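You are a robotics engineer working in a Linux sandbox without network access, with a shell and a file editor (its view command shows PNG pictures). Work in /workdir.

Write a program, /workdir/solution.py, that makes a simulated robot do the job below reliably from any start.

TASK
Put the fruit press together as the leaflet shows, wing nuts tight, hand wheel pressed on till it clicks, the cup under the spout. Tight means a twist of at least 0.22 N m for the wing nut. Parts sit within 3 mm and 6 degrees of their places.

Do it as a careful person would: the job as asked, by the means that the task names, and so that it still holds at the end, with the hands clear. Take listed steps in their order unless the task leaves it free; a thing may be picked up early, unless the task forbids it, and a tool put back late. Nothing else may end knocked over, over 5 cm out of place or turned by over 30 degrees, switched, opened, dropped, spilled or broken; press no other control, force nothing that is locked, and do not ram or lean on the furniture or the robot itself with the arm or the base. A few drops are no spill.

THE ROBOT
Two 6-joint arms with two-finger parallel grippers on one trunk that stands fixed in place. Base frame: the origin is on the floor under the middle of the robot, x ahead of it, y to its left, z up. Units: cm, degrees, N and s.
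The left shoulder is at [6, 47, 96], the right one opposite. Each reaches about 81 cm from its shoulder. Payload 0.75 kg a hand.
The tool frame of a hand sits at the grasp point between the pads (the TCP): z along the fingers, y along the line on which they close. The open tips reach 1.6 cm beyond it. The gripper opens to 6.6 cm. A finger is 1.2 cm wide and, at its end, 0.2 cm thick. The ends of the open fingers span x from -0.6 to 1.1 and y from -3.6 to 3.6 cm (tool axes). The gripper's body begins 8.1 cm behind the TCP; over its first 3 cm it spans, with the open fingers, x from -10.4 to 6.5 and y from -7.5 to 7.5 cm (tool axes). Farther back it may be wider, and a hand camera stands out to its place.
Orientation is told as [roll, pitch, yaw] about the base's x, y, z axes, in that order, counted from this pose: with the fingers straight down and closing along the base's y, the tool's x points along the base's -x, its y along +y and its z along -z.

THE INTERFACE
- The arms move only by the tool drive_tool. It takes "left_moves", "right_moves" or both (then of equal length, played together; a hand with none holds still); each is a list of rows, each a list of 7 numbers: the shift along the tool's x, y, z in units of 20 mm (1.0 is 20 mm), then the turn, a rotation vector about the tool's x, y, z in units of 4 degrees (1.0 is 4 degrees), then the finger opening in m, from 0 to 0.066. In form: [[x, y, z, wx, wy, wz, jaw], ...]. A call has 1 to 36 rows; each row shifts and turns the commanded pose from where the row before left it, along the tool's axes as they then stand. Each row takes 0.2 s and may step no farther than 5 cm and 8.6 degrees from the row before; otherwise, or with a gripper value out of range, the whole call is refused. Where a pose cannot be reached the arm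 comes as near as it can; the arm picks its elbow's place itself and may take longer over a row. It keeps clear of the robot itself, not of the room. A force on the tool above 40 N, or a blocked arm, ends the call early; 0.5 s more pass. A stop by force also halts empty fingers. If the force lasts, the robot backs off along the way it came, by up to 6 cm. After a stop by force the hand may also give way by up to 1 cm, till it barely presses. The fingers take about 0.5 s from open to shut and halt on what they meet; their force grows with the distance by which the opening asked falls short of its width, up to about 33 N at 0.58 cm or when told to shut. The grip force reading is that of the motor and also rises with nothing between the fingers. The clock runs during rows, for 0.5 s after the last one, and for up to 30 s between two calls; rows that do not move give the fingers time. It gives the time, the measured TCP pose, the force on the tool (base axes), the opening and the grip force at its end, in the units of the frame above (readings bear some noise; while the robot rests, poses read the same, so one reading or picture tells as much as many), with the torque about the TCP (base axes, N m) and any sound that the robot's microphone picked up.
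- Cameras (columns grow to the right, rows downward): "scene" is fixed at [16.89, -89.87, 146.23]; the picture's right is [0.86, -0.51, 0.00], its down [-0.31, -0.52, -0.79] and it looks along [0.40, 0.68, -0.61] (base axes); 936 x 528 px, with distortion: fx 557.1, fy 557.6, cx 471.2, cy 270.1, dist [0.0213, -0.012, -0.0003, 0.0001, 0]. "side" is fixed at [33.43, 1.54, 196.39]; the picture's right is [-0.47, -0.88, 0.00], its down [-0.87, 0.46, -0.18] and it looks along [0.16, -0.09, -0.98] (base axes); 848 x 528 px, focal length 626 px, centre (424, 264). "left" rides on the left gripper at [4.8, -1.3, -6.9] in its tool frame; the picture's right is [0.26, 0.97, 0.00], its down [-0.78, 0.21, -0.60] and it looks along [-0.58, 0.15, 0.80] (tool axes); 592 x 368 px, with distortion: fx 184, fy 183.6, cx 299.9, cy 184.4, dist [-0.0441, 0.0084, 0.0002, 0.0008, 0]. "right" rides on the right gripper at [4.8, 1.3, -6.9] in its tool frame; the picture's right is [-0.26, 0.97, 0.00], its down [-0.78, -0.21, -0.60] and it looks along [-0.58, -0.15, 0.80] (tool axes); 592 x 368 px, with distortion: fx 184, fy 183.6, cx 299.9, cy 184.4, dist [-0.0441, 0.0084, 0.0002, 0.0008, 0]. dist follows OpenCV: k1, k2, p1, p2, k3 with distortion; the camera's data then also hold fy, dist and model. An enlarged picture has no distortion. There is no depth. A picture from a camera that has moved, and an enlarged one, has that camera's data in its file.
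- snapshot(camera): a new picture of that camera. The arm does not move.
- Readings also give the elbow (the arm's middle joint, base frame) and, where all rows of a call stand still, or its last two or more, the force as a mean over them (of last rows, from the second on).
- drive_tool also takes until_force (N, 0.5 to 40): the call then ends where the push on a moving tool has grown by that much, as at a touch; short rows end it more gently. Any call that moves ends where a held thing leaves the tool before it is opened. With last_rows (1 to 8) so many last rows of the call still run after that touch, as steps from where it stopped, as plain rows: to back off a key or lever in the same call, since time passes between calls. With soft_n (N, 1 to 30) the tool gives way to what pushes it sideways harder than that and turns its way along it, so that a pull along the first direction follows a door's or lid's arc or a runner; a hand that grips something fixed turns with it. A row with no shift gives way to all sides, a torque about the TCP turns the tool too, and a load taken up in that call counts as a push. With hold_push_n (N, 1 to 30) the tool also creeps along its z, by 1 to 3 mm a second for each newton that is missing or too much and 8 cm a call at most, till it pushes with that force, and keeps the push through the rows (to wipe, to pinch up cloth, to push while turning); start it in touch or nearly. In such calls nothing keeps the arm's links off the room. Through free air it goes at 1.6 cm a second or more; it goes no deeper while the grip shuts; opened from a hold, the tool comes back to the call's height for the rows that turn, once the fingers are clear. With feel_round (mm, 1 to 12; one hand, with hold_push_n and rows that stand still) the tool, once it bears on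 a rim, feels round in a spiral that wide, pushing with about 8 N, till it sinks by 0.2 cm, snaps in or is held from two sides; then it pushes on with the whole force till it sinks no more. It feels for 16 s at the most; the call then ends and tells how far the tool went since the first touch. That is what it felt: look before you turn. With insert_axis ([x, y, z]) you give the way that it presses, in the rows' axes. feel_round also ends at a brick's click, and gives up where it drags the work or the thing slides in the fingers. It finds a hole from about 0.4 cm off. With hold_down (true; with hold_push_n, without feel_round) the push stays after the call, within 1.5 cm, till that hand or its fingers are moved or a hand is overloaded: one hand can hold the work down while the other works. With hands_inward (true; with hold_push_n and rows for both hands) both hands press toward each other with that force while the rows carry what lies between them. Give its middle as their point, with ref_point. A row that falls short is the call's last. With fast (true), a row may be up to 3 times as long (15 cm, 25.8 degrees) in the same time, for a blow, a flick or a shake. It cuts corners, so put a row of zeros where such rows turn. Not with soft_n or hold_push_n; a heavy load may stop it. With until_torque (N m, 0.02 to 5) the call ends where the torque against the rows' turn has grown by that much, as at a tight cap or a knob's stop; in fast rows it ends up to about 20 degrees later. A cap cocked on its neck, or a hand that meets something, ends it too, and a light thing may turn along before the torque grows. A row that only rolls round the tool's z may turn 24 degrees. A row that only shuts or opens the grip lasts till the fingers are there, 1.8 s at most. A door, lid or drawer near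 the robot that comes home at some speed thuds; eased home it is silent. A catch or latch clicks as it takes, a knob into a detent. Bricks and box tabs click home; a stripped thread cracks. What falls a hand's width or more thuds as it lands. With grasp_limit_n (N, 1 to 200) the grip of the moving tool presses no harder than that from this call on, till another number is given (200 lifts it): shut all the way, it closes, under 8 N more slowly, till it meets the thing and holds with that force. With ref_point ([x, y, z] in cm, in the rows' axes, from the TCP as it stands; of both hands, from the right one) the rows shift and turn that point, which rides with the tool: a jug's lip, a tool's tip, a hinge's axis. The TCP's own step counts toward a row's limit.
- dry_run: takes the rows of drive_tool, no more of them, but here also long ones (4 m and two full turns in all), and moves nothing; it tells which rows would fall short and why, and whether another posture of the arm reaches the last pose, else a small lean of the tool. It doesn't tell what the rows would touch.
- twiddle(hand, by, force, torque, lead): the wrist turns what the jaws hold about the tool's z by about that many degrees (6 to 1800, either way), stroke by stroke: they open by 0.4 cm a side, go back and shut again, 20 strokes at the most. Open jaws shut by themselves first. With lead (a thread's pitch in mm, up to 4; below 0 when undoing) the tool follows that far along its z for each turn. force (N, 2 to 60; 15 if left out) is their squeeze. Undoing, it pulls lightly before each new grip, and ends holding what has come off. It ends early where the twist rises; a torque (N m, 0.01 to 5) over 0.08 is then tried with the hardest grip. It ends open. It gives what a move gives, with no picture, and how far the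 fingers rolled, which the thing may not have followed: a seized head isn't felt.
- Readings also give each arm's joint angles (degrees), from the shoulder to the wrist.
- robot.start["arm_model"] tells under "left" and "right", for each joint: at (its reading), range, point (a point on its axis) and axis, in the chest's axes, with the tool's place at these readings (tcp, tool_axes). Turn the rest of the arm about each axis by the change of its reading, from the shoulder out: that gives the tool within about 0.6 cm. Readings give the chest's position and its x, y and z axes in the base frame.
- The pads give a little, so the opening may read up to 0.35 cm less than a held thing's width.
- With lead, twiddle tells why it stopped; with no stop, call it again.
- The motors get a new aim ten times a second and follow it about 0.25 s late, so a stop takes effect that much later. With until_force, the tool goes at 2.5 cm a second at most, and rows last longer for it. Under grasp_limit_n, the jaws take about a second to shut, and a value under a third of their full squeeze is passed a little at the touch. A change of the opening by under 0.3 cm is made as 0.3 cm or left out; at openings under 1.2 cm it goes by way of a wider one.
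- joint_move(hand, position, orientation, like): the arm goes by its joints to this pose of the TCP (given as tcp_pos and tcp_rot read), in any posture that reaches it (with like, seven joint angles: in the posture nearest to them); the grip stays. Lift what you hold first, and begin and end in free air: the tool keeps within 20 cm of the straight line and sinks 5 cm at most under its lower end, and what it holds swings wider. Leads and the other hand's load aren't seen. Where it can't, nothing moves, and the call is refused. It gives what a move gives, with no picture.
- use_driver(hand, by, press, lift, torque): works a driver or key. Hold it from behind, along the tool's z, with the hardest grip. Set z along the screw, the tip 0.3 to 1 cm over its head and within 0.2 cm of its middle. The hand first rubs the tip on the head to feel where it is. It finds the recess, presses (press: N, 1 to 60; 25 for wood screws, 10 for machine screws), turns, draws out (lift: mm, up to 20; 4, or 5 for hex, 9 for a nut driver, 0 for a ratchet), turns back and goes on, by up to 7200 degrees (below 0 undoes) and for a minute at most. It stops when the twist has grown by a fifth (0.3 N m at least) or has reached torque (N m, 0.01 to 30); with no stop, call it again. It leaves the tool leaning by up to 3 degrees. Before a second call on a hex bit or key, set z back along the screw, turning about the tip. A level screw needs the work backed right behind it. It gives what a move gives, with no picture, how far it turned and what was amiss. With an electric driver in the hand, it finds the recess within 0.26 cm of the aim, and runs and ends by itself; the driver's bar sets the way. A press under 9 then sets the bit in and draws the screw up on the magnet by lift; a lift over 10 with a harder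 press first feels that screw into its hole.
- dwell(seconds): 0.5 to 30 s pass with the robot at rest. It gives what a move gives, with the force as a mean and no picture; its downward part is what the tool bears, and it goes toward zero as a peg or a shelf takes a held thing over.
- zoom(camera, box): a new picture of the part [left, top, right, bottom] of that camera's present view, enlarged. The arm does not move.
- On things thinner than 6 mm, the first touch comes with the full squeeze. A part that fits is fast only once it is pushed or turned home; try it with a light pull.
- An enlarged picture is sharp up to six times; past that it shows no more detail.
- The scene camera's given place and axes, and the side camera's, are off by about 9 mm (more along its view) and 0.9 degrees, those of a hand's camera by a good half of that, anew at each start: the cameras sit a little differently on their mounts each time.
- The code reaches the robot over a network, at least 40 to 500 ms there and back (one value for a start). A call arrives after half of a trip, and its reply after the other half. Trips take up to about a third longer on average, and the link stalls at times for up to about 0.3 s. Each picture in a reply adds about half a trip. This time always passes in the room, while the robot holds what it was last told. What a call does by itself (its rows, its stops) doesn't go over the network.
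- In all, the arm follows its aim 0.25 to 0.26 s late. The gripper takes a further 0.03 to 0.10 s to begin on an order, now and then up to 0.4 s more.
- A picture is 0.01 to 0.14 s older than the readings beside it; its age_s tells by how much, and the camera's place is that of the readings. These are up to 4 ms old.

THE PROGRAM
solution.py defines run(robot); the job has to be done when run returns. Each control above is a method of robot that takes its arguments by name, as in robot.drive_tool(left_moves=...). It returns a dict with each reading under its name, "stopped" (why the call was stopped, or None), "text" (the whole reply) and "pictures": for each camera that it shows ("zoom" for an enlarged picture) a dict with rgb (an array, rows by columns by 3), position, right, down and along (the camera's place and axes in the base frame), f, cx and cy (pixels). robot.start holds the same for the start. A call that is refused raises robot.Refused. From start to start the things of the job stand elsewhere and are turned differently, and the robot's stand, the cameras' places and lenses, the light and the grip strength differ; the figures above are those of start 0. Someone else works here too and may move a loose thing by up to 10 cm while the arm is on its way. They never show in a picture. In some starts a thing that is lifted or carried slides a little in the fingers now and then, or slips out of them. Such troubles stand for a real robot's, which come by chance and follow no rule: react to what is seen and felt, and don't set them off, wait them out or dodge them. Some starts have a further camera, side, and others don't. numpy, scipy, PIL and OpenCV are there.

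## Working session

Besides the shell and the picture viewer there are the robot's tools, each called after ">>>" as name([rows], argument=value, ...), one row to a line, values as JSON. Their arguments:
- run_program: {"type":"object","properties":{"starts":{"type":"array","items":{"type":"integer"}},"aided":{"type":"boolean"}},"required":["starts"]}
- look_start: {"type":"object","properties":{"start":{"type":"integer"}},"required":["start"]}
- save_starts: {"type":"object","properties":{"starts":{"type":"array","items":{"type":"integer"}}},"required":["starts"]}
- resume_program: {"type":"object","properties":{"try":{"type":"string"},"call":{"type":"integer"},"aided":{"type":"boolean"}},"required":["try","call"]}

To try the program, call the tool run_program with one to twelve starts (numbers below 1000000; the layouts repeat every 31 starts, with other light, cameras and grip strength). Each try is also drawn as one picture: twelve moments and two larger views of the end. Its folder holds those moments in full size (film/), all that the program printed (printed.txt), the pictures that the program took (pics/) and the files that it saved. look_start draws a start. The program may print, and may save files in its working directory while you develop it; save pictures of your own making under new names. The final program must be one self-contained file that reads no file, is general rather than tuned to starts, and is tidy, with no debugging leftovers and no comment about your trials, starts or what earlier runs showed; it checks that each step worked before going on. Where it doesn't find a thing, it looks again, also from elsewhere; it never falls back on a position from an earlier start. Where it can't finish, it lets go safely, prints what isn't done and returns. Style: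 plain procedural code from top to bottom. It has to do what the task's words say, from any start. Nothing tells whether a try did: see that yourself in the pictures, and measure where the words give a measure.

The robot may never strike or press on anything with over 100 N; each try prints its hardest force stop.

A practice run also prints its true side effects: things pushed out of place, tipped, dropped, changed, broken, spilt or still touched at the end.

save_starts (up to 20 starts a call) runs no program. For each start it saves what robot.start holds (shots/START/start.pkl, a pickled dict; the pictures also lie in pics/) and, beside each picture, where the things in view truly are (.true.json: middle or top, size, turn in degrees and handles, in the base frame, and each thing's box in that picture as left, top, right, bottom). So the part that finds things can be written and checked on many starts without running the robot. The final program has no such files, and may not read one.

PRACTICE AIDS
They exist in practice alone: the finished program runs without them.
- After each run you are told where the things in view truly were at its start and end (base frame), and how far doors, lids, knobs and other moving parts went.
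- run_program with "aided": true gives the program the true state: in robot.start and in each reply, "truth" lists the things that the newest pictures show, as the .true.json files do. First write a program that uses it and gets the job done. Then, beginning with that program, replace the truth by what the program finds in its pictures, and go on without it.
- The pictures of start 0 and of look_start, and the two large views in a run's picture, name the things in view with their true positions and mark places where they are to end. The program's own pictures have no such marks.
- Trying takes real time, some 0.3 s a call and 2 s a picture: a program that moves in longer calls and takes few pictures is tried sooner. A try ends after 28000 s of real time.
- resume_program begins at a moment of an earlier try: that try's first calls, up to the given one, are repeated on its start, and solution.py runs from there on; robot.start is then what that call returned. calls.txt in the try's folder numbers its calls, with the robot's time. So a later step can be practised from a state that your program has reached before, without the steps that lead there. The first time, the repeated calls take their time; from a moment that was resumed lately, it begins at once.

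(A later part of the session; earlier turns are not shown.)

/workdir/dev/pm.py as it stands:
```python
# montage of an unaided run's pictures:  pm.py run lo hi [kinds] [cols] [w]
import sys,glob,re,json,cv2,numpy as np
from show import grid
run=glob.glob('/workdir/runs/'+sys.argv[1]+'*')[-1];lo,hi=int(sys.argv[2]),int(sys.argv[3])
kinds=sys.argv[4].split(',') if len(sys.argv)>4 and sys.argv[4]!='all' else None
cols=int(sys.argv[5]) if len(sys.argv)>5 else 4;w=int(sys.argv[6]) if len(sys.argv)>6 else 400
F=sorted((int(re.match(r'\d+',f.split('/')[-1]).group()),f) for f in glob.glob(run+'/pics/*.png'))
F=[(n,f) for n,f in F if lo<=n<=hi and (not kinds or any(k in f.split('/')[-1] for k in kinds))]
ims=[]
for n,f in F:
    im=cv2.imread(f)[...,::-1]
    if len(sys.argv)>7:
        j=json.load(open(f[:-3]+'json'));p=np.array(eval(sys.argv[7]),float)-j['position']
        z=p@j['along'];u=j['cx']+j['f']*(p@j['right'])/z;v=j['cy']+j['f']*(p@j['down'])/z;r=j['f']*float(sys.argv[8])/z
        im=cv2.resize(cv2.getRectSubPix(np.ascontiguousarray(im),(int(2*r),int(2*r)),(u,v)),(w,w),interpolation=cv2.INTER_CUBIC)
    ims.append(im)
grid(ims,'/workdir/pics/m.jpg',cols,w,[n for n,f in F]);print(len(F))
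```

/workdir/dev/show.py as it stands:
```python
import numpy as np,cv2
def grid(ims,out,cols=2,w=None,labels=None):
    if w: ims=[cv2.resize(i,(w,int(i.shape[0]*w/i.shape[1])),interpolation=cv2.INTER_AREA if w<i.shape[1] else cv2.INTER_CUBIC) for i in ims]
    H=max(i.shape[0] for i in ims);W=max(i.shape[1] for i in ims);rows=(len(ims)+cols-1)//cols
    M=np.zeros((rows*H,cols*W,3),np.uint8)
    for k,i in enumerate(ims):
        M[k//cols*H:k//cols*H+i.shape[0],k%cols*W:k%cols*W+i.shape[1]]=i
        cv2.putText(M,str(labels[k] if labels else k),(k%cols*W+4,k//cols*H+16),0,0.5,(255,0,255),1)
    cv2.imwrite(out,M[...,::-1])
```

View /workdir/pics/m.jpg

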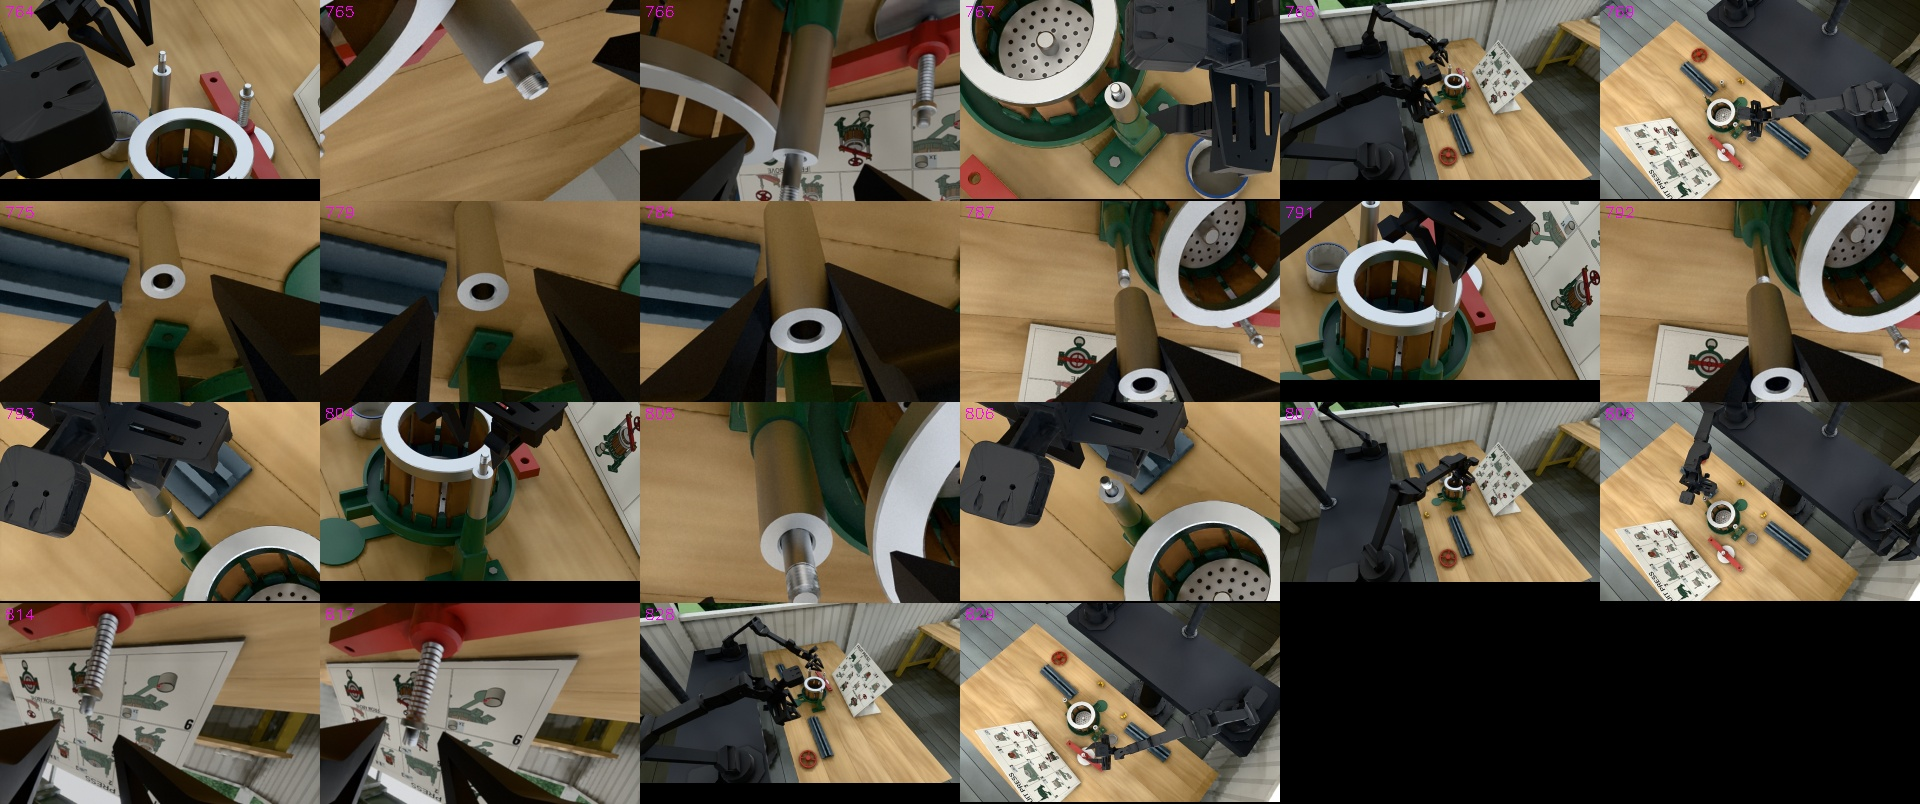

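```bash
cd /workdir/dev; cat src/d_parts.py; sed -n 1,321p src/h_plan.py
```

```text
# ---------------------------------------------------------------- the press and its parts

TABLE = 74.0
TRAY_FLOOR, POCKET_TOP, POCKET_RADIUS = 5.53, 7.45, 5.525
POST_Y, POST_TOP, COLUMN_TOP = 9.8, 20.12, 11.79
PAD_X, PAD_TOP = -12.19, 0.23
HOOP_HOME, YOKE_HOME = 13.45, 15.58
STAVE_LENGTH, SLEEVE_LENGTH, BEAM_LOW, BEAM_TOP, PIN_FOOT, PIN_TOP = 9.0, 6.0, 2.21, 3.54, 9.3, 10.6
RACK_FLOOR, RACK_DEPTH, STAVE_ROUNDING = 0.8, 1.73, 0.15
RACK_SLOTS = [at(5.2 * k, 0, RACK_FLOOR) for k in range(-2, 3)]
SIDEWAYS = pose(turns(0, 90))


def base_solids():
    solids = [drum(8.48, 5.28, TRAY_FLOOR, marked=False), drum(8.48, 5.28, 6.79, bore=8.07), circle(8.07, TRAY_FLOOR),
              drum(3.48, 0, PAD_TOP, PAD_X), box(PAD_X + 3.3, 0, -0.87, 0.87, 0, PAD_TOP),
              box(-11.16, -8.2, -1.05, 1.05, 5.28, TRAY_FLOOR)]
    for k in range(10):
        solids += [box(r, r + 0.29, -0.85, 0.85, TRAY_FLOOR, POCKET_TOP, at(yaw=18 + 36 * k)) for r in (4.61, 6.15)]
        solids += [prism([(5.4, -0.22), (6.28, -0.5), (6.28, 0.5), (5.4, 0.22)], TRAY_FLOOR, 7.4, at(yaw=36 * k))]
    for side in (1, -1):
        y = side * POST_Y
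        solids += [drum(0.4, COLUMN_TOP, POST_TOP, 0, y), drum(1.29, 6.6, COLUMN_TOP, 0, y, r_top=1.09),
                   box(-1.3, 1.3, y - 1.3, y + 1.3, 0.6, 6.6), box(-4.29, 4.29, y - 1.56, y + 1.56, 0, 0.6),
                   box(-11.16, -8.2, side * 1.05, side * 1.48, 5.28, 6.66)]
    return solids


def dropped(kind, R):
    """Poses of the part turned by R, with its middle over the origin and its lowest point at height zero."""
    return pose(R, -(R @ kind.middle) * [1, 1, 0] - Z * (R[..., 2, :] @ kind.skin.T).min(-1, keepdims=True))


def part(name, solids, colour, spots, rests=(np.eye(4),), falls=(), swing=180, weight=0.3):
    """spots show the part's colour and the halo beside them does not; rests are its ways to lie, and the turns in falls lead to more."""
    m = model(*solids, name=name, colour=colour, spots=np.array(spots, float), swing=swing, weight=weight, righting=None)
    m.rests = [*rests, *[dropped(m, rot(turn)) for turn in falls]]
    halo = np.vstack([m.spots + apply(at(yaw=a), X * r) for r in (1, 1.7, 2.6, 3.5) for a in range(0, 360, 30)])
    halo = halo[np.abs(distance(m, halo) - 1.1) < 0.4]
    m.halo = halo[np.random.default_rng(0).permutation(len(halo))[:16]]
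    return m


def ring(r, z, n=8):
    return [(r * np.cos(a), r * np.sin(a), z) for a in (np.arange(n) + 0.5) * 2 * np.pi / n]


def rack_solids():
    return [box(-12.76, 12.76, -3.38, 3.38, 0, 0.75)] + [box(-12.76, 12.76, y, y + 0.84, 0.75, 2.53) for y in (0.63, -1.47)]


def stave_solid(place=np.eye(4)):
    return box(-1.356, 1.356, -0.456, 0.456, 0.044, STAVE_LENGTH - 0.044, place)


WING = [(0.8, 0.0), (1.72, 0.85), (1.75, 2.07), (1.32, 2.22), (0.62, 1.1)]
FLAT, PRONE = at(0, 0.9, 0.84) @ SIDEWAYS, at(0, 0.9, 1.26) @ pose(turns(0, 118.6))
BASE = part('base', base_solids(), 'green', ring(7.5, 6, 6) + [(0, 0, 5.5), (-10.5, 0, 6), (PAD_X - 2, 0, 0)] +
            [(x, side * POST_Y, z) for side in (1, -1) for x, z in ((-3, 0), (3, 0), (0, 10))], swing=30)
LEAFLET = part('leaflet', [prism([(0, 0.7), (18, 0), (15, 26.6)], -21, 21, SIDEWAYS, marked=False),
                           line((0, -21, 0.7), (0, 21, 0.7)), line((15, -21, 26.6), (15, 21, 26.6)),
                           line((0, -21, 0.7), (15, -21, 26.6)), line((0, 21, 0.7), (15, 21, 26.6))],
               'pale', [(15 * s, y, 0.7 + 26 * s) for s in (0.03, 0.3, 0.6) for y in (-20, -10, 0, 10, 20)], swing=20)
RACK = part('rack', rack_solids(), 'slate', [(x, y, 0.7) for x in (-11, -4, 4, 11) for y in (-2.4, 2.4)])
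FULL_RACK = part('rack', rack_solids() + [stave_solid(slot) for slot in RACK_SLOTS], 'slate', RACK.spots)
STAVE = part('stave', [stave_solid()], 'oak', [(0, 0, z) for z in (3, 4.5, 6, 7.5, 8.5)],
             (np.eye(4), at(0, 4.5, 0.5) @ SIDEWAYS, at(-4.5, 0, 1.4) @ pose(turns(1, 90))))
STRAINER = part('strainer', [drum(4.41, 0, 0.2), drum(0.79, 0.2, 3.0)], 'pale', ring(4, 0.2) + ring(2, 0.2, 4), falls=[142 * X], weight=1.2)
HOOP = part('hoop', [drum(6.6, 0, 1.5, bore=4.76)], 'pale', ring(5.7, 1.5, 12), weight=1.1)
SLEEVE = part('sleeve', [drum(1.0, 0, SLEEVE_LENGTH, bore=0.44)], 'pale', ring(0.72, SLEEVE_LENGTH, 6),
              (np.eye(4), at(0, 3, 1) @ SIDEWAYS))
YOKE = part('yoke', [box(-11.37, 11.37, -1.29, 1.29, BEAM_LOW, BEAM_TOP), drum(1.59, 2.18, 4.15), drum(4.47, 0, 0.5),
                     drum(0.63, 0.5, 8.92), drum(0.9, 8.92, PIN_FOOT), drum(0.47, PIN_FOOT, PIN_TOP),
                     circle(0.46, BEAM_TOP, POST_Y), circle(0.46, BEAM_TOP, -POST_Y)],
            'red', [(x, 0, 3) for x in (-10.8, -8, -5.5, -3, 3, 5.5, 8, 10.8)], falls=[(111, 10, 0), (111, -10, 0)], weight=4.7)
NUT = part('nut', [drum(0.84, 0, 1.1, bore=0.48)] + [prism(WING, -0.23, 0.23, at(yaw=a) @ SIDEWAYS) for a in (0, 180)],
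           'brass', [(x, 0, z) for x, z in ((-1.4, 1.5), (-1, 0.8), (0, 0.5), (1, 0.8), (1.4, 1.5))],
           (FLAT, FLAT @ at(yaw=20), FLAT @ at(yaw=-20), PRONE, np.eye(4), at(z=2.22) @ pose(turns(0, 180))))
WHEEL = part('wheel', [drum(4.43, 0.51, 1.07, bore=3.87, marked=False), circle(4.15, 0.79, flank=0.46), circle(4.15, 0.79, flank=-0.46),
                       drum(1.3, 0, 2.43), circle(1.3, 1.36)] + [box(1.2, 3.9, -0.34, 0.34, 0.61, 1.0, at(yaw=90 * k)) for k in range(4)],
             'red', ring(4.15, 0.8, 12) + [(0, 0, 2)], falls=[180 * X], weight=1.7)
CUP = part('cup', [drum(2.6, 0, 3.74, bore=2.51, marked=False), drum(2.74, 3.74, 3.88, bore=2.51), drum(2.6, 0, 0.1, marked=False),
                   circle(2.6, 0), circle(2.51, 0.1)] + [line((0, 0, 0), (0, 0, 3.74), (r, r)) for r in (2.6, -2.6)],
           'enamel', ring(1.2, 3, 6), falls=[180 * X, 88 * X])
BUILT = model(drum(6.6, TRAY_FLOOR, 15), box(-1.3, 1.3, -11.4, 11.4, COLUMN_TOP, POST_TOP), drum(1.5, POST_TOP, YOKE_HOME + PIN_TOP))
ELBOW_ROOM = model(drum(11, 0, 1))

# ---------------------------------------------------------------- the robot's own shape


def finger(side, opening):
    def section(x0, x1, y0, y1, z):
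        return [(x, side * (opening / 2 + y), z) for x, y in ((x0, y0), (x1, y0), (x1, y1), (x0, y1))]

    tip, knee = section(-0.11, 0.85, -0.03, 0.18, 1.59), section(-1.98, 2.0, 0.47, 2.32, -3.8)
    root, foot = section(-2.6, 3.0, 0.5, 2.9, -4.9), section(-2.0, 2.5, 0.5, 3.0, -7.8)
    return [loft(tip, knee, marked=False), loft(knee, root, marked=False), loft(root, foot, marked=False),
            line(tip[0], tip[1]), line(tip[0], knee[0]), line(tip[2], knee[2])]


@lru_cache(maxsize=None)
def fingers(opening):
    return model(*finger(1, opening), *finger(-1, opening))


PALM = model(*[box(*size, marked=False) for size in (
    (-2, 2, -7.7, 7.7, -10.4, -7.8), (-3.7, 3.6, -3, 3, -10.6, -8.1), (-2.7, 2.7, -2.9, 2.9, -22, -10.5))])
MOUNT = model(box(-12.2, -6, -2.3, 2.3, -14.8, -9.6, marked=False), box(-6, -3, -2, 2, -14.5, -11.5, marked=False))
LENS = model(box(3, 6.6, -2.5, 2.5, -9.6, -7.2, marked=False))
HAND_CORNERS = np.vstack([PALM.corners, MOUNT.corners, LENS.corners])
FORE = model(drum(3.5, 0, FOREARM + 1, marked=False), drum(5.5, -2, 15, marked=False))
HOUSING = model(drum(5.5, 19, 28, marked=False))
UPPER = model(drum(5.5, 0, UPPER_ARM + 2, marked=False))
TRUNK = model(box(-20, 19, -62, 62, 60, 84, marked=False), box(-8, 8, -6, 6, 84, 170, marked=False))
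TABLE_TOP = model(box(-25, 47, -68, 68, -5, 0, marked=False))
WALL = model(box(-70, 60, 69, 80, -10, 80, marked=False))


# ---------------------------------------------------------------- choosing grips and ways

PARK = np.array([0.0, -40, 110, 0, 70, 0])
NEUTRAL = np.array([0.0, 0, 90, 0, 0, 0])
REACHES = np.array([1.2, 1.2, 0.9, 0.4, 0.5, 0.2])
PAD_X_OFFSET = 0.38
TIGHT, ROOMY, LEAST_SPARE = 0.12, 1.8, 0.5
NO_WAY = Record(cost=np.inf)


def grips(point, width, tilts, azimuth=0.0, depth=0.8, cost=0.0, spare=1.4, floor=-9.0, frame=np.eye(4), up=np.zeros(3)):
    """Tool poses in a part's frame that close along its y (turned by azimuth), with the camera below or above.
    They may be meant for a part that lies with the direction up on top."""
    found, family = [], Record()
    for tilt in tilts:
        for side in (0, 180):
            R = turns(2, azimuth) @ turns(1, 180 - tilt) @ turns(2, side)
            T = pose(R, point - R @ [PAD_X_OFFSET, 0, depth])
            short = floor - apply(T, [(-0.11, 0, 1.6), (0.85, 0, 1.6)])[:, 2].min()
            T = shifted(T, R[:, 2] * short / R[2, 2]) if short > 0 else T
            found.append(Record(T=frame @ T, width=width, opening=min(width + spare, 6.6), cost=cost + abs(tilt) / 45, up=up, family=family))
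    return found


TILTS = (0, 12, 24, 33, 42, 50, 58, 66, 74, 82, 90)
ROUND = [at(yaw=a) for a in range(0, 360, 12)]
HALVES = [at(), at(yaw=180)]
STRAINER.alike, STRAINER.grips = ROUND, grips([0, 0, 2.25], 1.58, TILTS[:9], depth=0.9, spare=2)
HOOP.alike, HOOP.grips = ROUND, grips([0, 5.68, 0.7], 1.84, range(-56, 57, 8), depth=1.05, floor=0.35)
WHEEL.alike = [at(yaw=a) for a in range(0, 360, 90)]
WHEEL.grips = [g for a in range(0, 90, 10) for g in grips([0, 0, 1.9], 2.6, TILTS[:8], a, 1.0, spare=2)]
CUP.alike = ROUND
CUP.grips = grips([0, 0, 2.2], 5.2, TILTS[2:9], depth=0.9) + grips([0, 2.55, 3.3], 0.3, range(-66, 67, 6), depth=1.0, cost=7, spare=1.6)
SLEEVE.alike = ROUND + [at(z=SLEEVE_LENGTH) @ pose(turns(0, 180)) @ T for T in ROUND]
SLEEVE.grips = (grips([0, 0, 4.8], 2.0, TILTS, depth=0.7, spare=2) +
                [g for a in (0, 4, 8) for g in grips([0, 0, 5.6], 2.0, range(30, 58, 3), a, 1.25, 4)] +
                grips([0, -1.8, 1.0], 2.0, range(0, 49, 8), 90, 1.0, 3, 2, floor=0.3, frame=inverse(SLEEVE.rests[1])))
YOKE.alike = HALVES
YOKE.grips = [g for a in range(0, 180, 15) for g in grips([0, 0, 7.8], 1.26, TILTS[4:], a, 0.7, spare=2.4) +
              grips([0, 0, 10.0], 0.94, TILTS[-2:], a, 0.9, 2, 2.4)]
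STAVE.alike = HALVES + [at(z=STAVE_LENGTH) @ pose(turns(0, 180)) @ T for T in HALVES]
STAVE.grips = (grips([0, 0, 7.8], 1.0, TILTS, depth=0.6) + grips([-0.8, 0, 8.3], 1.0, TILTS[1:], depth=1.0, cost=1) +
               grips([0, 0, 8.0], 2.8, TILTS, 90, 0.9, 0.5, 1.2) + grips([0, 0, 8.5], 2.8, TILTS[2:], 90, 1.2, 1.2, 1.2) +
               grips([-1.05, 0, 8.4], 1.0, TILTS[3:], depth=1.2, cost=2.5) +
               [g for skew in (-18, 18) for g in grips([0, 0, 8.2], 2.88, TILTS[6:], 90 + skew, 1.0, 7, 1.2)] +
               grips([0, -3.4, 0.5], 2.8, range(0, 49, 8), 90, 1.3, 3, floor=0.25, frame=inverse(STAVE.rests[1])))
STRAINER.righting = grips([0, 0.1, 3.7], 0.2, range(-30, 31, 15), spare=2, frame=SIDEWAYS)
WHEEL.righting = [g for a in range(0, 90, 15) for g in grips([0, 0, 2.5], 2.6, TILTS[4:8], a, 1.1, spare=2, frame=inverse(WHEEL.rests[1]))]
CUP.righting = [g for rest in CUP.rests[:2] for g in grips([0, 0, 2.2], 5.2, TILTS[2:9], depth=0.9, frame=inverse(rest))]
YOKE.righting = YOKE.grips
NUT.alike = HALVES
LEANS = (0, 10, -10, 20, -20, 28, -28, 35, -35, 40, -40, 45, -45, 50, -50)
NUT.square_grips = (grips([0, -0.55, 0.84], 3.6, LEANS, 90, 0, 0, 1.2, 0.25, inverse(FLAT), Y) +
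                    grips([0, -0.2, 0.66], 3.6, LEANS, 90, 0, 0, 1.2, 0.25, inverse(PRONE), PRONE[2, :3]) +
                    [g for side in (1, -1) for g in grips([0, -0.55, 0.84], 3.6, LEANS, 90, 0, 0, 1, 0.78, inverse(FLAT @ at(yaw=8 * side)),
                                                          (FLAT @ at(yaw=20 * side))[2, :3])])
NUT.grips = NUT.square_grips + [g for skew, x, y in ((10, 0, -0.55), (20, 0, -0.55), (30, -0.4, -0.15), (40, -0.4, -0.15)) for side in (1, -1)
                                for g in grips([x * side, y, 0.84], 3.6, LEANS, 90 + skew * side, 0, 1 + skew / 9, 1.4, 0.25, inverse(FLAT), Y)]
NUT.grips += grips([0, 0.35, 0.84], 1.3, LEANS, 0, 0, 4, 1.8, 0.25, inverse(FLAT), Y)


def spot(places, path, costs=0.0, **traits):
    """Where a part stands or is to stand: poses that will do, the shifts that lead out of there and any swings made there."""
    places = np.array(places)
    usual = dict(homes=places, rim=0.0, deep_enough=None, anchor=world.base, arms=world.arms, grips=None, company=[], daring=0.0, finish=None, swings=[])
    where = Record(places=places, path=np.array(path, float), costs=costs + np.zeros(len(places)), known={}, **{**usual, **traits})
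    where.origin = place(where.anchor)
    return where


def slide_out(way):
    return [Z * 0.45 + way / 2, Z * 0.45 + way, Z * 2.5 + way * 1.15]


def way_up(kind, T):
    """Shifts that lift a part off the table: straight up, or first out from under the press."""
    press, outward = scenery(shapes_of([world.base])), unit((apply(T, kind.middle) - place(world.base)[:3, 3]) * [1, 1, 0])
    paths = [[Z * 1.2, Z * 3.2], slide_out(outward * 2.6), slide_out(outward * 4.5)]
    free = [clearance([(kind, shifted(T, path[-1] + Z * z)) for z in (0, 1, 2)], press, 0.3) > 0.2 for path in paths]
    return paths[np.argmax(free)]


def resting_spot(kind, T, company=(), daring=0.0):
    racks = [rack for rack in world.things if rack.kind is RACK and distance(RACK, apply(inverse(place(rack)), [apply(T, kind.middle) - Z * 4.3]))[0] < 0.7]
    traits = dict(anchor=racks[0], rim=RACK_DEPTH, deep_enough=0.85) if racks and kind is STAVE else {}
    path = way_up(kind, T) if T[2, 3] < TABLE + 4 else [Z * 1.2, Z * 3.2]
    return spot([T @ S for S in kind.alike], path, company=list(company), daring=daring, **traits)


def landing(kind, T, company):
    """A place on the table to put a part. Where the fingers reach lower than the part does, it is let go a little above."""
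    rises = np.repeat([0, 0.5, 1.2], len(kind.alike))
    homes = np.tile(T @ np.array(kind.alike), (3, 1, 1))
    return spot(pose(np.eye(3), np.outer(rises, Z)) @ homes, way_up(kind, T), 8 * rises, homes=homes, company=list(company), daring=0.3 * (kind is NUT))


def room():
    T = at(*place(world.base)[:2, 3], TABLE)
    return [(TABLE_TOP, T), (WALL, T), (TRUNK, np.eye(4))]


def strain(arm, q):
    """How awkward postures are; infinite for those that the arm can't take."""
    _, shoulder, elbow, roll, bend, twist = np.moveaxis(q - world.x[arm.error], -1, 0)
    cost = ((np.maximum(45 - elbow, 0) / 9) ** 2 + np.maximum(28 - np.abs(bend), 0) / 8 + (roll / 100) ** 2 +
            (twist / 130) ** 2 + np.maximum(bend - 105, 0) / 8 + np.maximum(shoulder - 65, 0) / 2)
    return np.where((excess(arm, q) == 0) & (np.abs(bend) > 7), cost, np.inf)


def joints_for(arm, T, near=NEUTRAL):
    return backward(arm, shifted(T, -world.x[arm.stand]), near)


def tool_at(arm, q):
    return shifted(forward(arm, q), world.x[arm.stand])


def room_left(arm, q, opening, others, daring=0.0):
    """The clearance of the fingers, or that of the rest of the arm less what it needs on top."""
    shapes = arm_shapes(arm, q, opening)
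    if abs(q[4]) > 70 and clearance(shapes[2:3], scenery(shapes[4:5]), 1.0) < 0.5:
        return -1.0
    least = clearance(shapes[:1], others, 1.0 - daring, -daring)
    spare = 0.5 + max(daring - 0.2, 0)
    return daring + (clearance(shapes[1:5], others, least + spare, -daring) - spare if least > -daring else least)


def reaches(where, arm, grip):
    """Tool poses, postures and their costs for each of the spot's poses."""
    key = arm, grip
    if key not in where.known:
        tools = where.places @ grip.T
        Q = joints_for(arm, tools)
        costs = where.costs + np.where(tools[:, 2, 3] + (tools[:, 2, :3] @ HAND_CORNERS.T).min(1) > TABLE + 0.3, strain(arm, Q), np.inf)
        out = Q
        for motion in [at(*where.path[-1]), *where.swings] if costs.min() < np.inf else []:
            last, out = out, joints_for(arm, motion @ tools, out)
            costs = np.maximum(costs, where.costs + (np.maximum(45 - out[:, 2], 0) / 9) ** 2)
            costs[(excess(arm, out) > 0) | (np.abs(out - last).max(1) > 80) | (out[:, 4] * np.sign(Q[:, 4]) < LEAP)] = np.inf
        where.known[key] = tools, Q, costs
    return where.known[key]


def squeeze_cost(room):
    return 3 * (1 - room) ** 2 + 10 * max(0.45 - room, 0) if room > TIGHT else np.inf


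def try_stance(thing, where, arm, grip, k):
    """What it costs the arm to have that grip on the thing in the spot's k-th pose, and how it gets away."""
    if 'others' not in where.known:
        where.known['others'] = scenery(shapes_of([t for t in world.things if t is not thing and not t.hand]) + room() + where.company)
    others, (tool, q, cost) = where.known['others'], [column[k] for column in reaches(where, arm, grip)]
    least = room_left(arm, q, grip.width, others, where.daring)
    for motion in [at(*shift) for shift in where.path] + where.swings:
        if least > TIGHT:
            least = min(least, room_left(arm, joints_for(arm, motion @ tool, q), grip.width, others, where.daring))
    if least <= TIGHT:
        return NO_WAY
    stance = way_out(arm, q, grip, others, scenery([(thing.kind, where.places[k])]), least, where.daring)
    return Record(cost=cost + stance.cost, q=q, index=k, way=stance.way, opening=stance.opening, spot=where)


def stance_at(thing, where, arm, grip, limit=np.inf):
    """The best posture, at a cost under the limit, in which the arm has that grip on the thing at the spot."""
    costs, best = reaches(where, arm, grip)[2], NO_WAY
    for k in np.argsort(costs)[:72]:
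        if costs[k] >= min(best.cost, limit) - 0.3:
            break
        key = arm, grip, k
        if key not in where.known:
            where.known[key] = try_stance(thing, where, arm, grip, k)
        if where.known[key].cost < min(best.cost - 0.2, limit):
            best = where.known[key]
    return best


def way_out(arm, q, grip, others, own, least=1.0, daring=0.0):
    """The best opening and way for the hand to draw back from its own part, past the others."""
    T = tool_at(arm, q)
    best = Record(cost=np.inf, way=-4.5 * T[:3, 2], opening=grip.width + LEAST_SPARE)
    for opening, extra in ((grip.opening, 0), (grip.width + LEAST_SPARE, 1.5)):
        most = min(least, room_left(arm, q, opening, others, daring)) if extra + squeeze_cost(least) < best.cost else 0
        for way in (-T[:3, 2], unit(Z - T[:3, 2]), Z) if most > daring or extra else ():
            if extra + squeeze_cost(most) > best.cost - 0.3:
                break
            back = joints_for(arm, shifted(T, np.outer([0.7, 1.5, 3, 4.5], way)), q)
            tight = most if excess(arm, back).max() <= excess(arm, q) and np.abs(back - q).max() < 35 else 0
            for posture in back:
                if tight > TIGHT:
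                    tight = min(tight, room_left(arm, posture, opening, others, daring) + 0.05, room_left(arm, posture, opening, own, daring) + 0.25)
            if extra + squeeze_cost(tight) < best.cost - 0.1:
                best = Record(cost=extra + squeeze_cost(tight), way=way * 4.5, opening=opening)
    return best


def mistrust(arm, grip):
    """The grip's cost, raised by failed moves with it or its like."""
    return grip.cost + sum(1.5 * (move.grip.family is grip.family) + 1.5 * (move.grip is grip) + (move.arm is arm) for move in world.failures)


def choices(thing, spots, limit=np.inf, count=1, arms=None):
    """The best few pairs of arm and grip that serve at all of the spots, best first."""
    every = spots[0].grips or thing.kind.grips
    suited = [grip for grip in every if (spots[-1].places[:, 2, :3] @ grip.up).max() > 0.98]
    pairs = [([reaches(where, arm, grip)[2].min() for where in spots], arm, grip) for arm in arms or spots[0].arms for grip in suited or every]
    found = []
    for bounds, arm, grip in sorted(pairs, key=lambda pair: sum(pair[0]) + mistrust(*pair[1:])):
        cost, stances = sum(bounds) + mistrust(arm, grip), []
        if cost >= limit:
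            break
        for where, bound in zip(spots, bounds):
            if cost < limit:
                stances.append(stance_at(thing, where, arm, grip, limit - cost + bound))
                cost += stances[-1].cost - bound
        if cost < limit:
            found.append(Record(cost=cost, thing=thing, arm=arm, grip=grip, put=stances[0], take=stances[-1]))
            found.sort(key=lambda move: move.cost)
            limit = found[count - 1].cost - 0.4 if len(found) >= count else limit
    return found[:count]


def best_move(thing, spots, limit=np.inf):
    """The move from the last of the spots to the first."""
    return (choices(thing, spots, limit) or [NO_WAY])[0]


def free_places(thing, wishes, company=()):
    """Empty places on the table for the thing, sorted by how well one of the moves in each list of wishes serves there."""
    kind, press = thing.kind, place(world.base)[:3, 3]
    grid = np.array([(x, y, TABLE) for x in np.arange(press[0] - 21.5, press[0] + 16, 2) for y in np.arange(-44, 45, 2)])
    shapes = shapes_of([t for t in world.things if t is not thing and not t.hand]) + list(company)
    space = np.min([distance(m, apply(inverse(T), grid + Z * z)) for m, T in shapes for z in (0.3, 2.5, 6)], 0)
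    space = np.minimum(space - min(np.abs(np.r_[kind.low[:2], kind.high[:2]])), grid[:, 0] - press[0] + 23)
    grid, space = grid[space > 1.1], space[space > 1.1]
    yaws = [0] if len(kind.alike) >= len(ROUND) else range(0, 360 if kind is NUT else 180, 20)
    places = np.vstack([pose(turns(2, np.full(len(grid), yaw)), grid) for yaw in yaws]) @ kind.rests[0]
    costs = np.tile(8 / space, len(yaws))
    for moves in wishes:
        tools = [places[:, None] @ np.array(kind.alike) @ move.grip.T for move in moves]
        costs = costs + np.min([move.cost + strain(move.arm, joints_for(move.arm, T)).min(1) for move, T in zip(moves, tools)], 0)
    others = scenery(shapes)
    while costs.min() < np.inf:
        T = places[costs.argmin()]
        costs[(norm(places[:, :3, 3] - T[:3, 3]) < 4.5) & (norm(places[:, :3, 0] - T[:3, 0]) < 0.4)] = np.inf
        if clearance([(kind, T)], others, 1.1) > 1.0:
            yield landing(kind, T, company)


def onward_cost(thing, target, stop, limit):
    """What it costs to go on from the stop to the target. A nut that is let go there rolls onto either wing."""
    rolls = (20, -20) if thing.kind is NUT else (0,)
    sources = [resting_spot(thing.kind, stop.homes[0] @ at(yaw=a), stop.company, stop.daring) for a in rolls]
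    direct = [best_move(thing, [target, source], limit).cost for source in sources]
    if min(direct) == np.inf:
        return np.inf
    return np.mean([cost if cost < np.inf else min(direct) + best_move(thing, [source]).cost + 14 for cost, source in zip(direct, sources)])


def relay(thing, source, target, puts, limit, company=()):
    """The cheapest pair of moves by way of a free place on the table, told as its first move at the cost of both."""
    best = NO_WAY
    takes = [move for arm in world.arms for move in choices(thing, [source], count=len(puts) + 1, arms=[arm])]
    for stop in islice(free_places(thing, [puts, takes], company), 12 if limit < np.inf else 60) if takes else []:
        later = onward_cost(thing, target, stop, limit - 6)
        first = best_move(thing, [stop, source], limit - 5 - later) if later < limit else NO_WAY
        if first is not NO_WAY:
            best = first
            best.cost = limit = first.cost + later + 4
        if limit < puts[0].cost + 9:
            break
    return best


def next_move(things, target, daring=0.0):
    """The move that takes one of the things to the target, or else to a place on the table from where one does."""
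    sources, best = [(thing, resting_spot(thing.kind, place(thing), daring=daring)) for thing in things], NO_WAY
    for thing, source in sources:
        best = min(best, best_move(thing, [target, source], best.cost), key=lambda move: move.cost)
    for count in (5, 40):
        if best is NO_WAY or count == 5 and best.cost > best_move(things[0], [target]).cost + 8:
            puts = choices(things[0], [target], count=count)
            for thing, source in sorted(sources, key=lambda s: best_move(s[0], s[1:]).cost)[:2] if puts else []:
                best = min(best, relay(thing, source, target, puts, best.cost), key=lambda move: move.cost)
    return best


def aside_move(thing, kept_free=()):
    """A move to a place on the table from where the part can be fetched when the press stands built round it."""
    target = thing.kind.seat()
    for count, daring in ((5, 0), (40, 0), (40, 0.25), (40, 0.5), (40, 0.75)):
        source, puts = resting_spot(thing.kind, place(thing), daring=daring), choices(thing, [target], count=count)
        move = relay(thing, source, target, puts, np.inf, [(BUILT, place(world.base)), *kept_free]) if puts else NO_WAY
        if move is not NO_WAY:
            break
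    return move


def overturned(kind, T):
    return bool(kind.righting) and lean(T) > 60


def tipping_spot(kind, stop, most, grips=None):
    """A spot at which a part stands on its edge, leaning as little as may be and by no more than that."""
    yaw, tip, spin = [g.ravel() for g in np.meshgrid(range(0, 360, 20), np.linspace(0, most, 13), range(0, 360, 15))]
    tipped, place_on_table = dropped(kind, turns(2, yaw) @ turns(0, tip) @ turns(2, spin)), stop.homes[0][:3, 3]
    brink = max(place(world.base)[0, 3] - 8 - place_on_table[0], 0)
    return spot(shifted(tipped, place_on_table + Z * 0.3), [Z * 1.5, Z * 3], (tip / 18) ** 2 + brink, grips=grips, daring=0.5, finish=tip_over)


def righting_move(thing, target):
    """A move that lets an overturned part go tipped so far toward upright that it falls onto its foot."""
    source, best = resting_spot(thing.kind, place(thing), daring=0.25), NO_WAY
    source.grips = thing.kind.righting
    takes = list({move.grip: None for arm in world.arms for move in choices(thing, [source], count=50, arms=[arm])})
    for stop in islice(free_places(thing, [choices(thing, [target], count=5)]), 20) if takes else []:
        best = min(best, best_move(thing, [tipping_spot(thing.kind, stop, 72, takes), source], best.cost), key=lambda move: move.cost)
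    return best
```

```bash
cd /workdir/dev; python pm.py 074_start1048 828 880 all 6 320; cp ../pics/m.jpg ../pics/m1.jpg; python pm.py 074_start1048 0 919 side 7 270 "(64,0,78)" 20
```

```text
27
29
```

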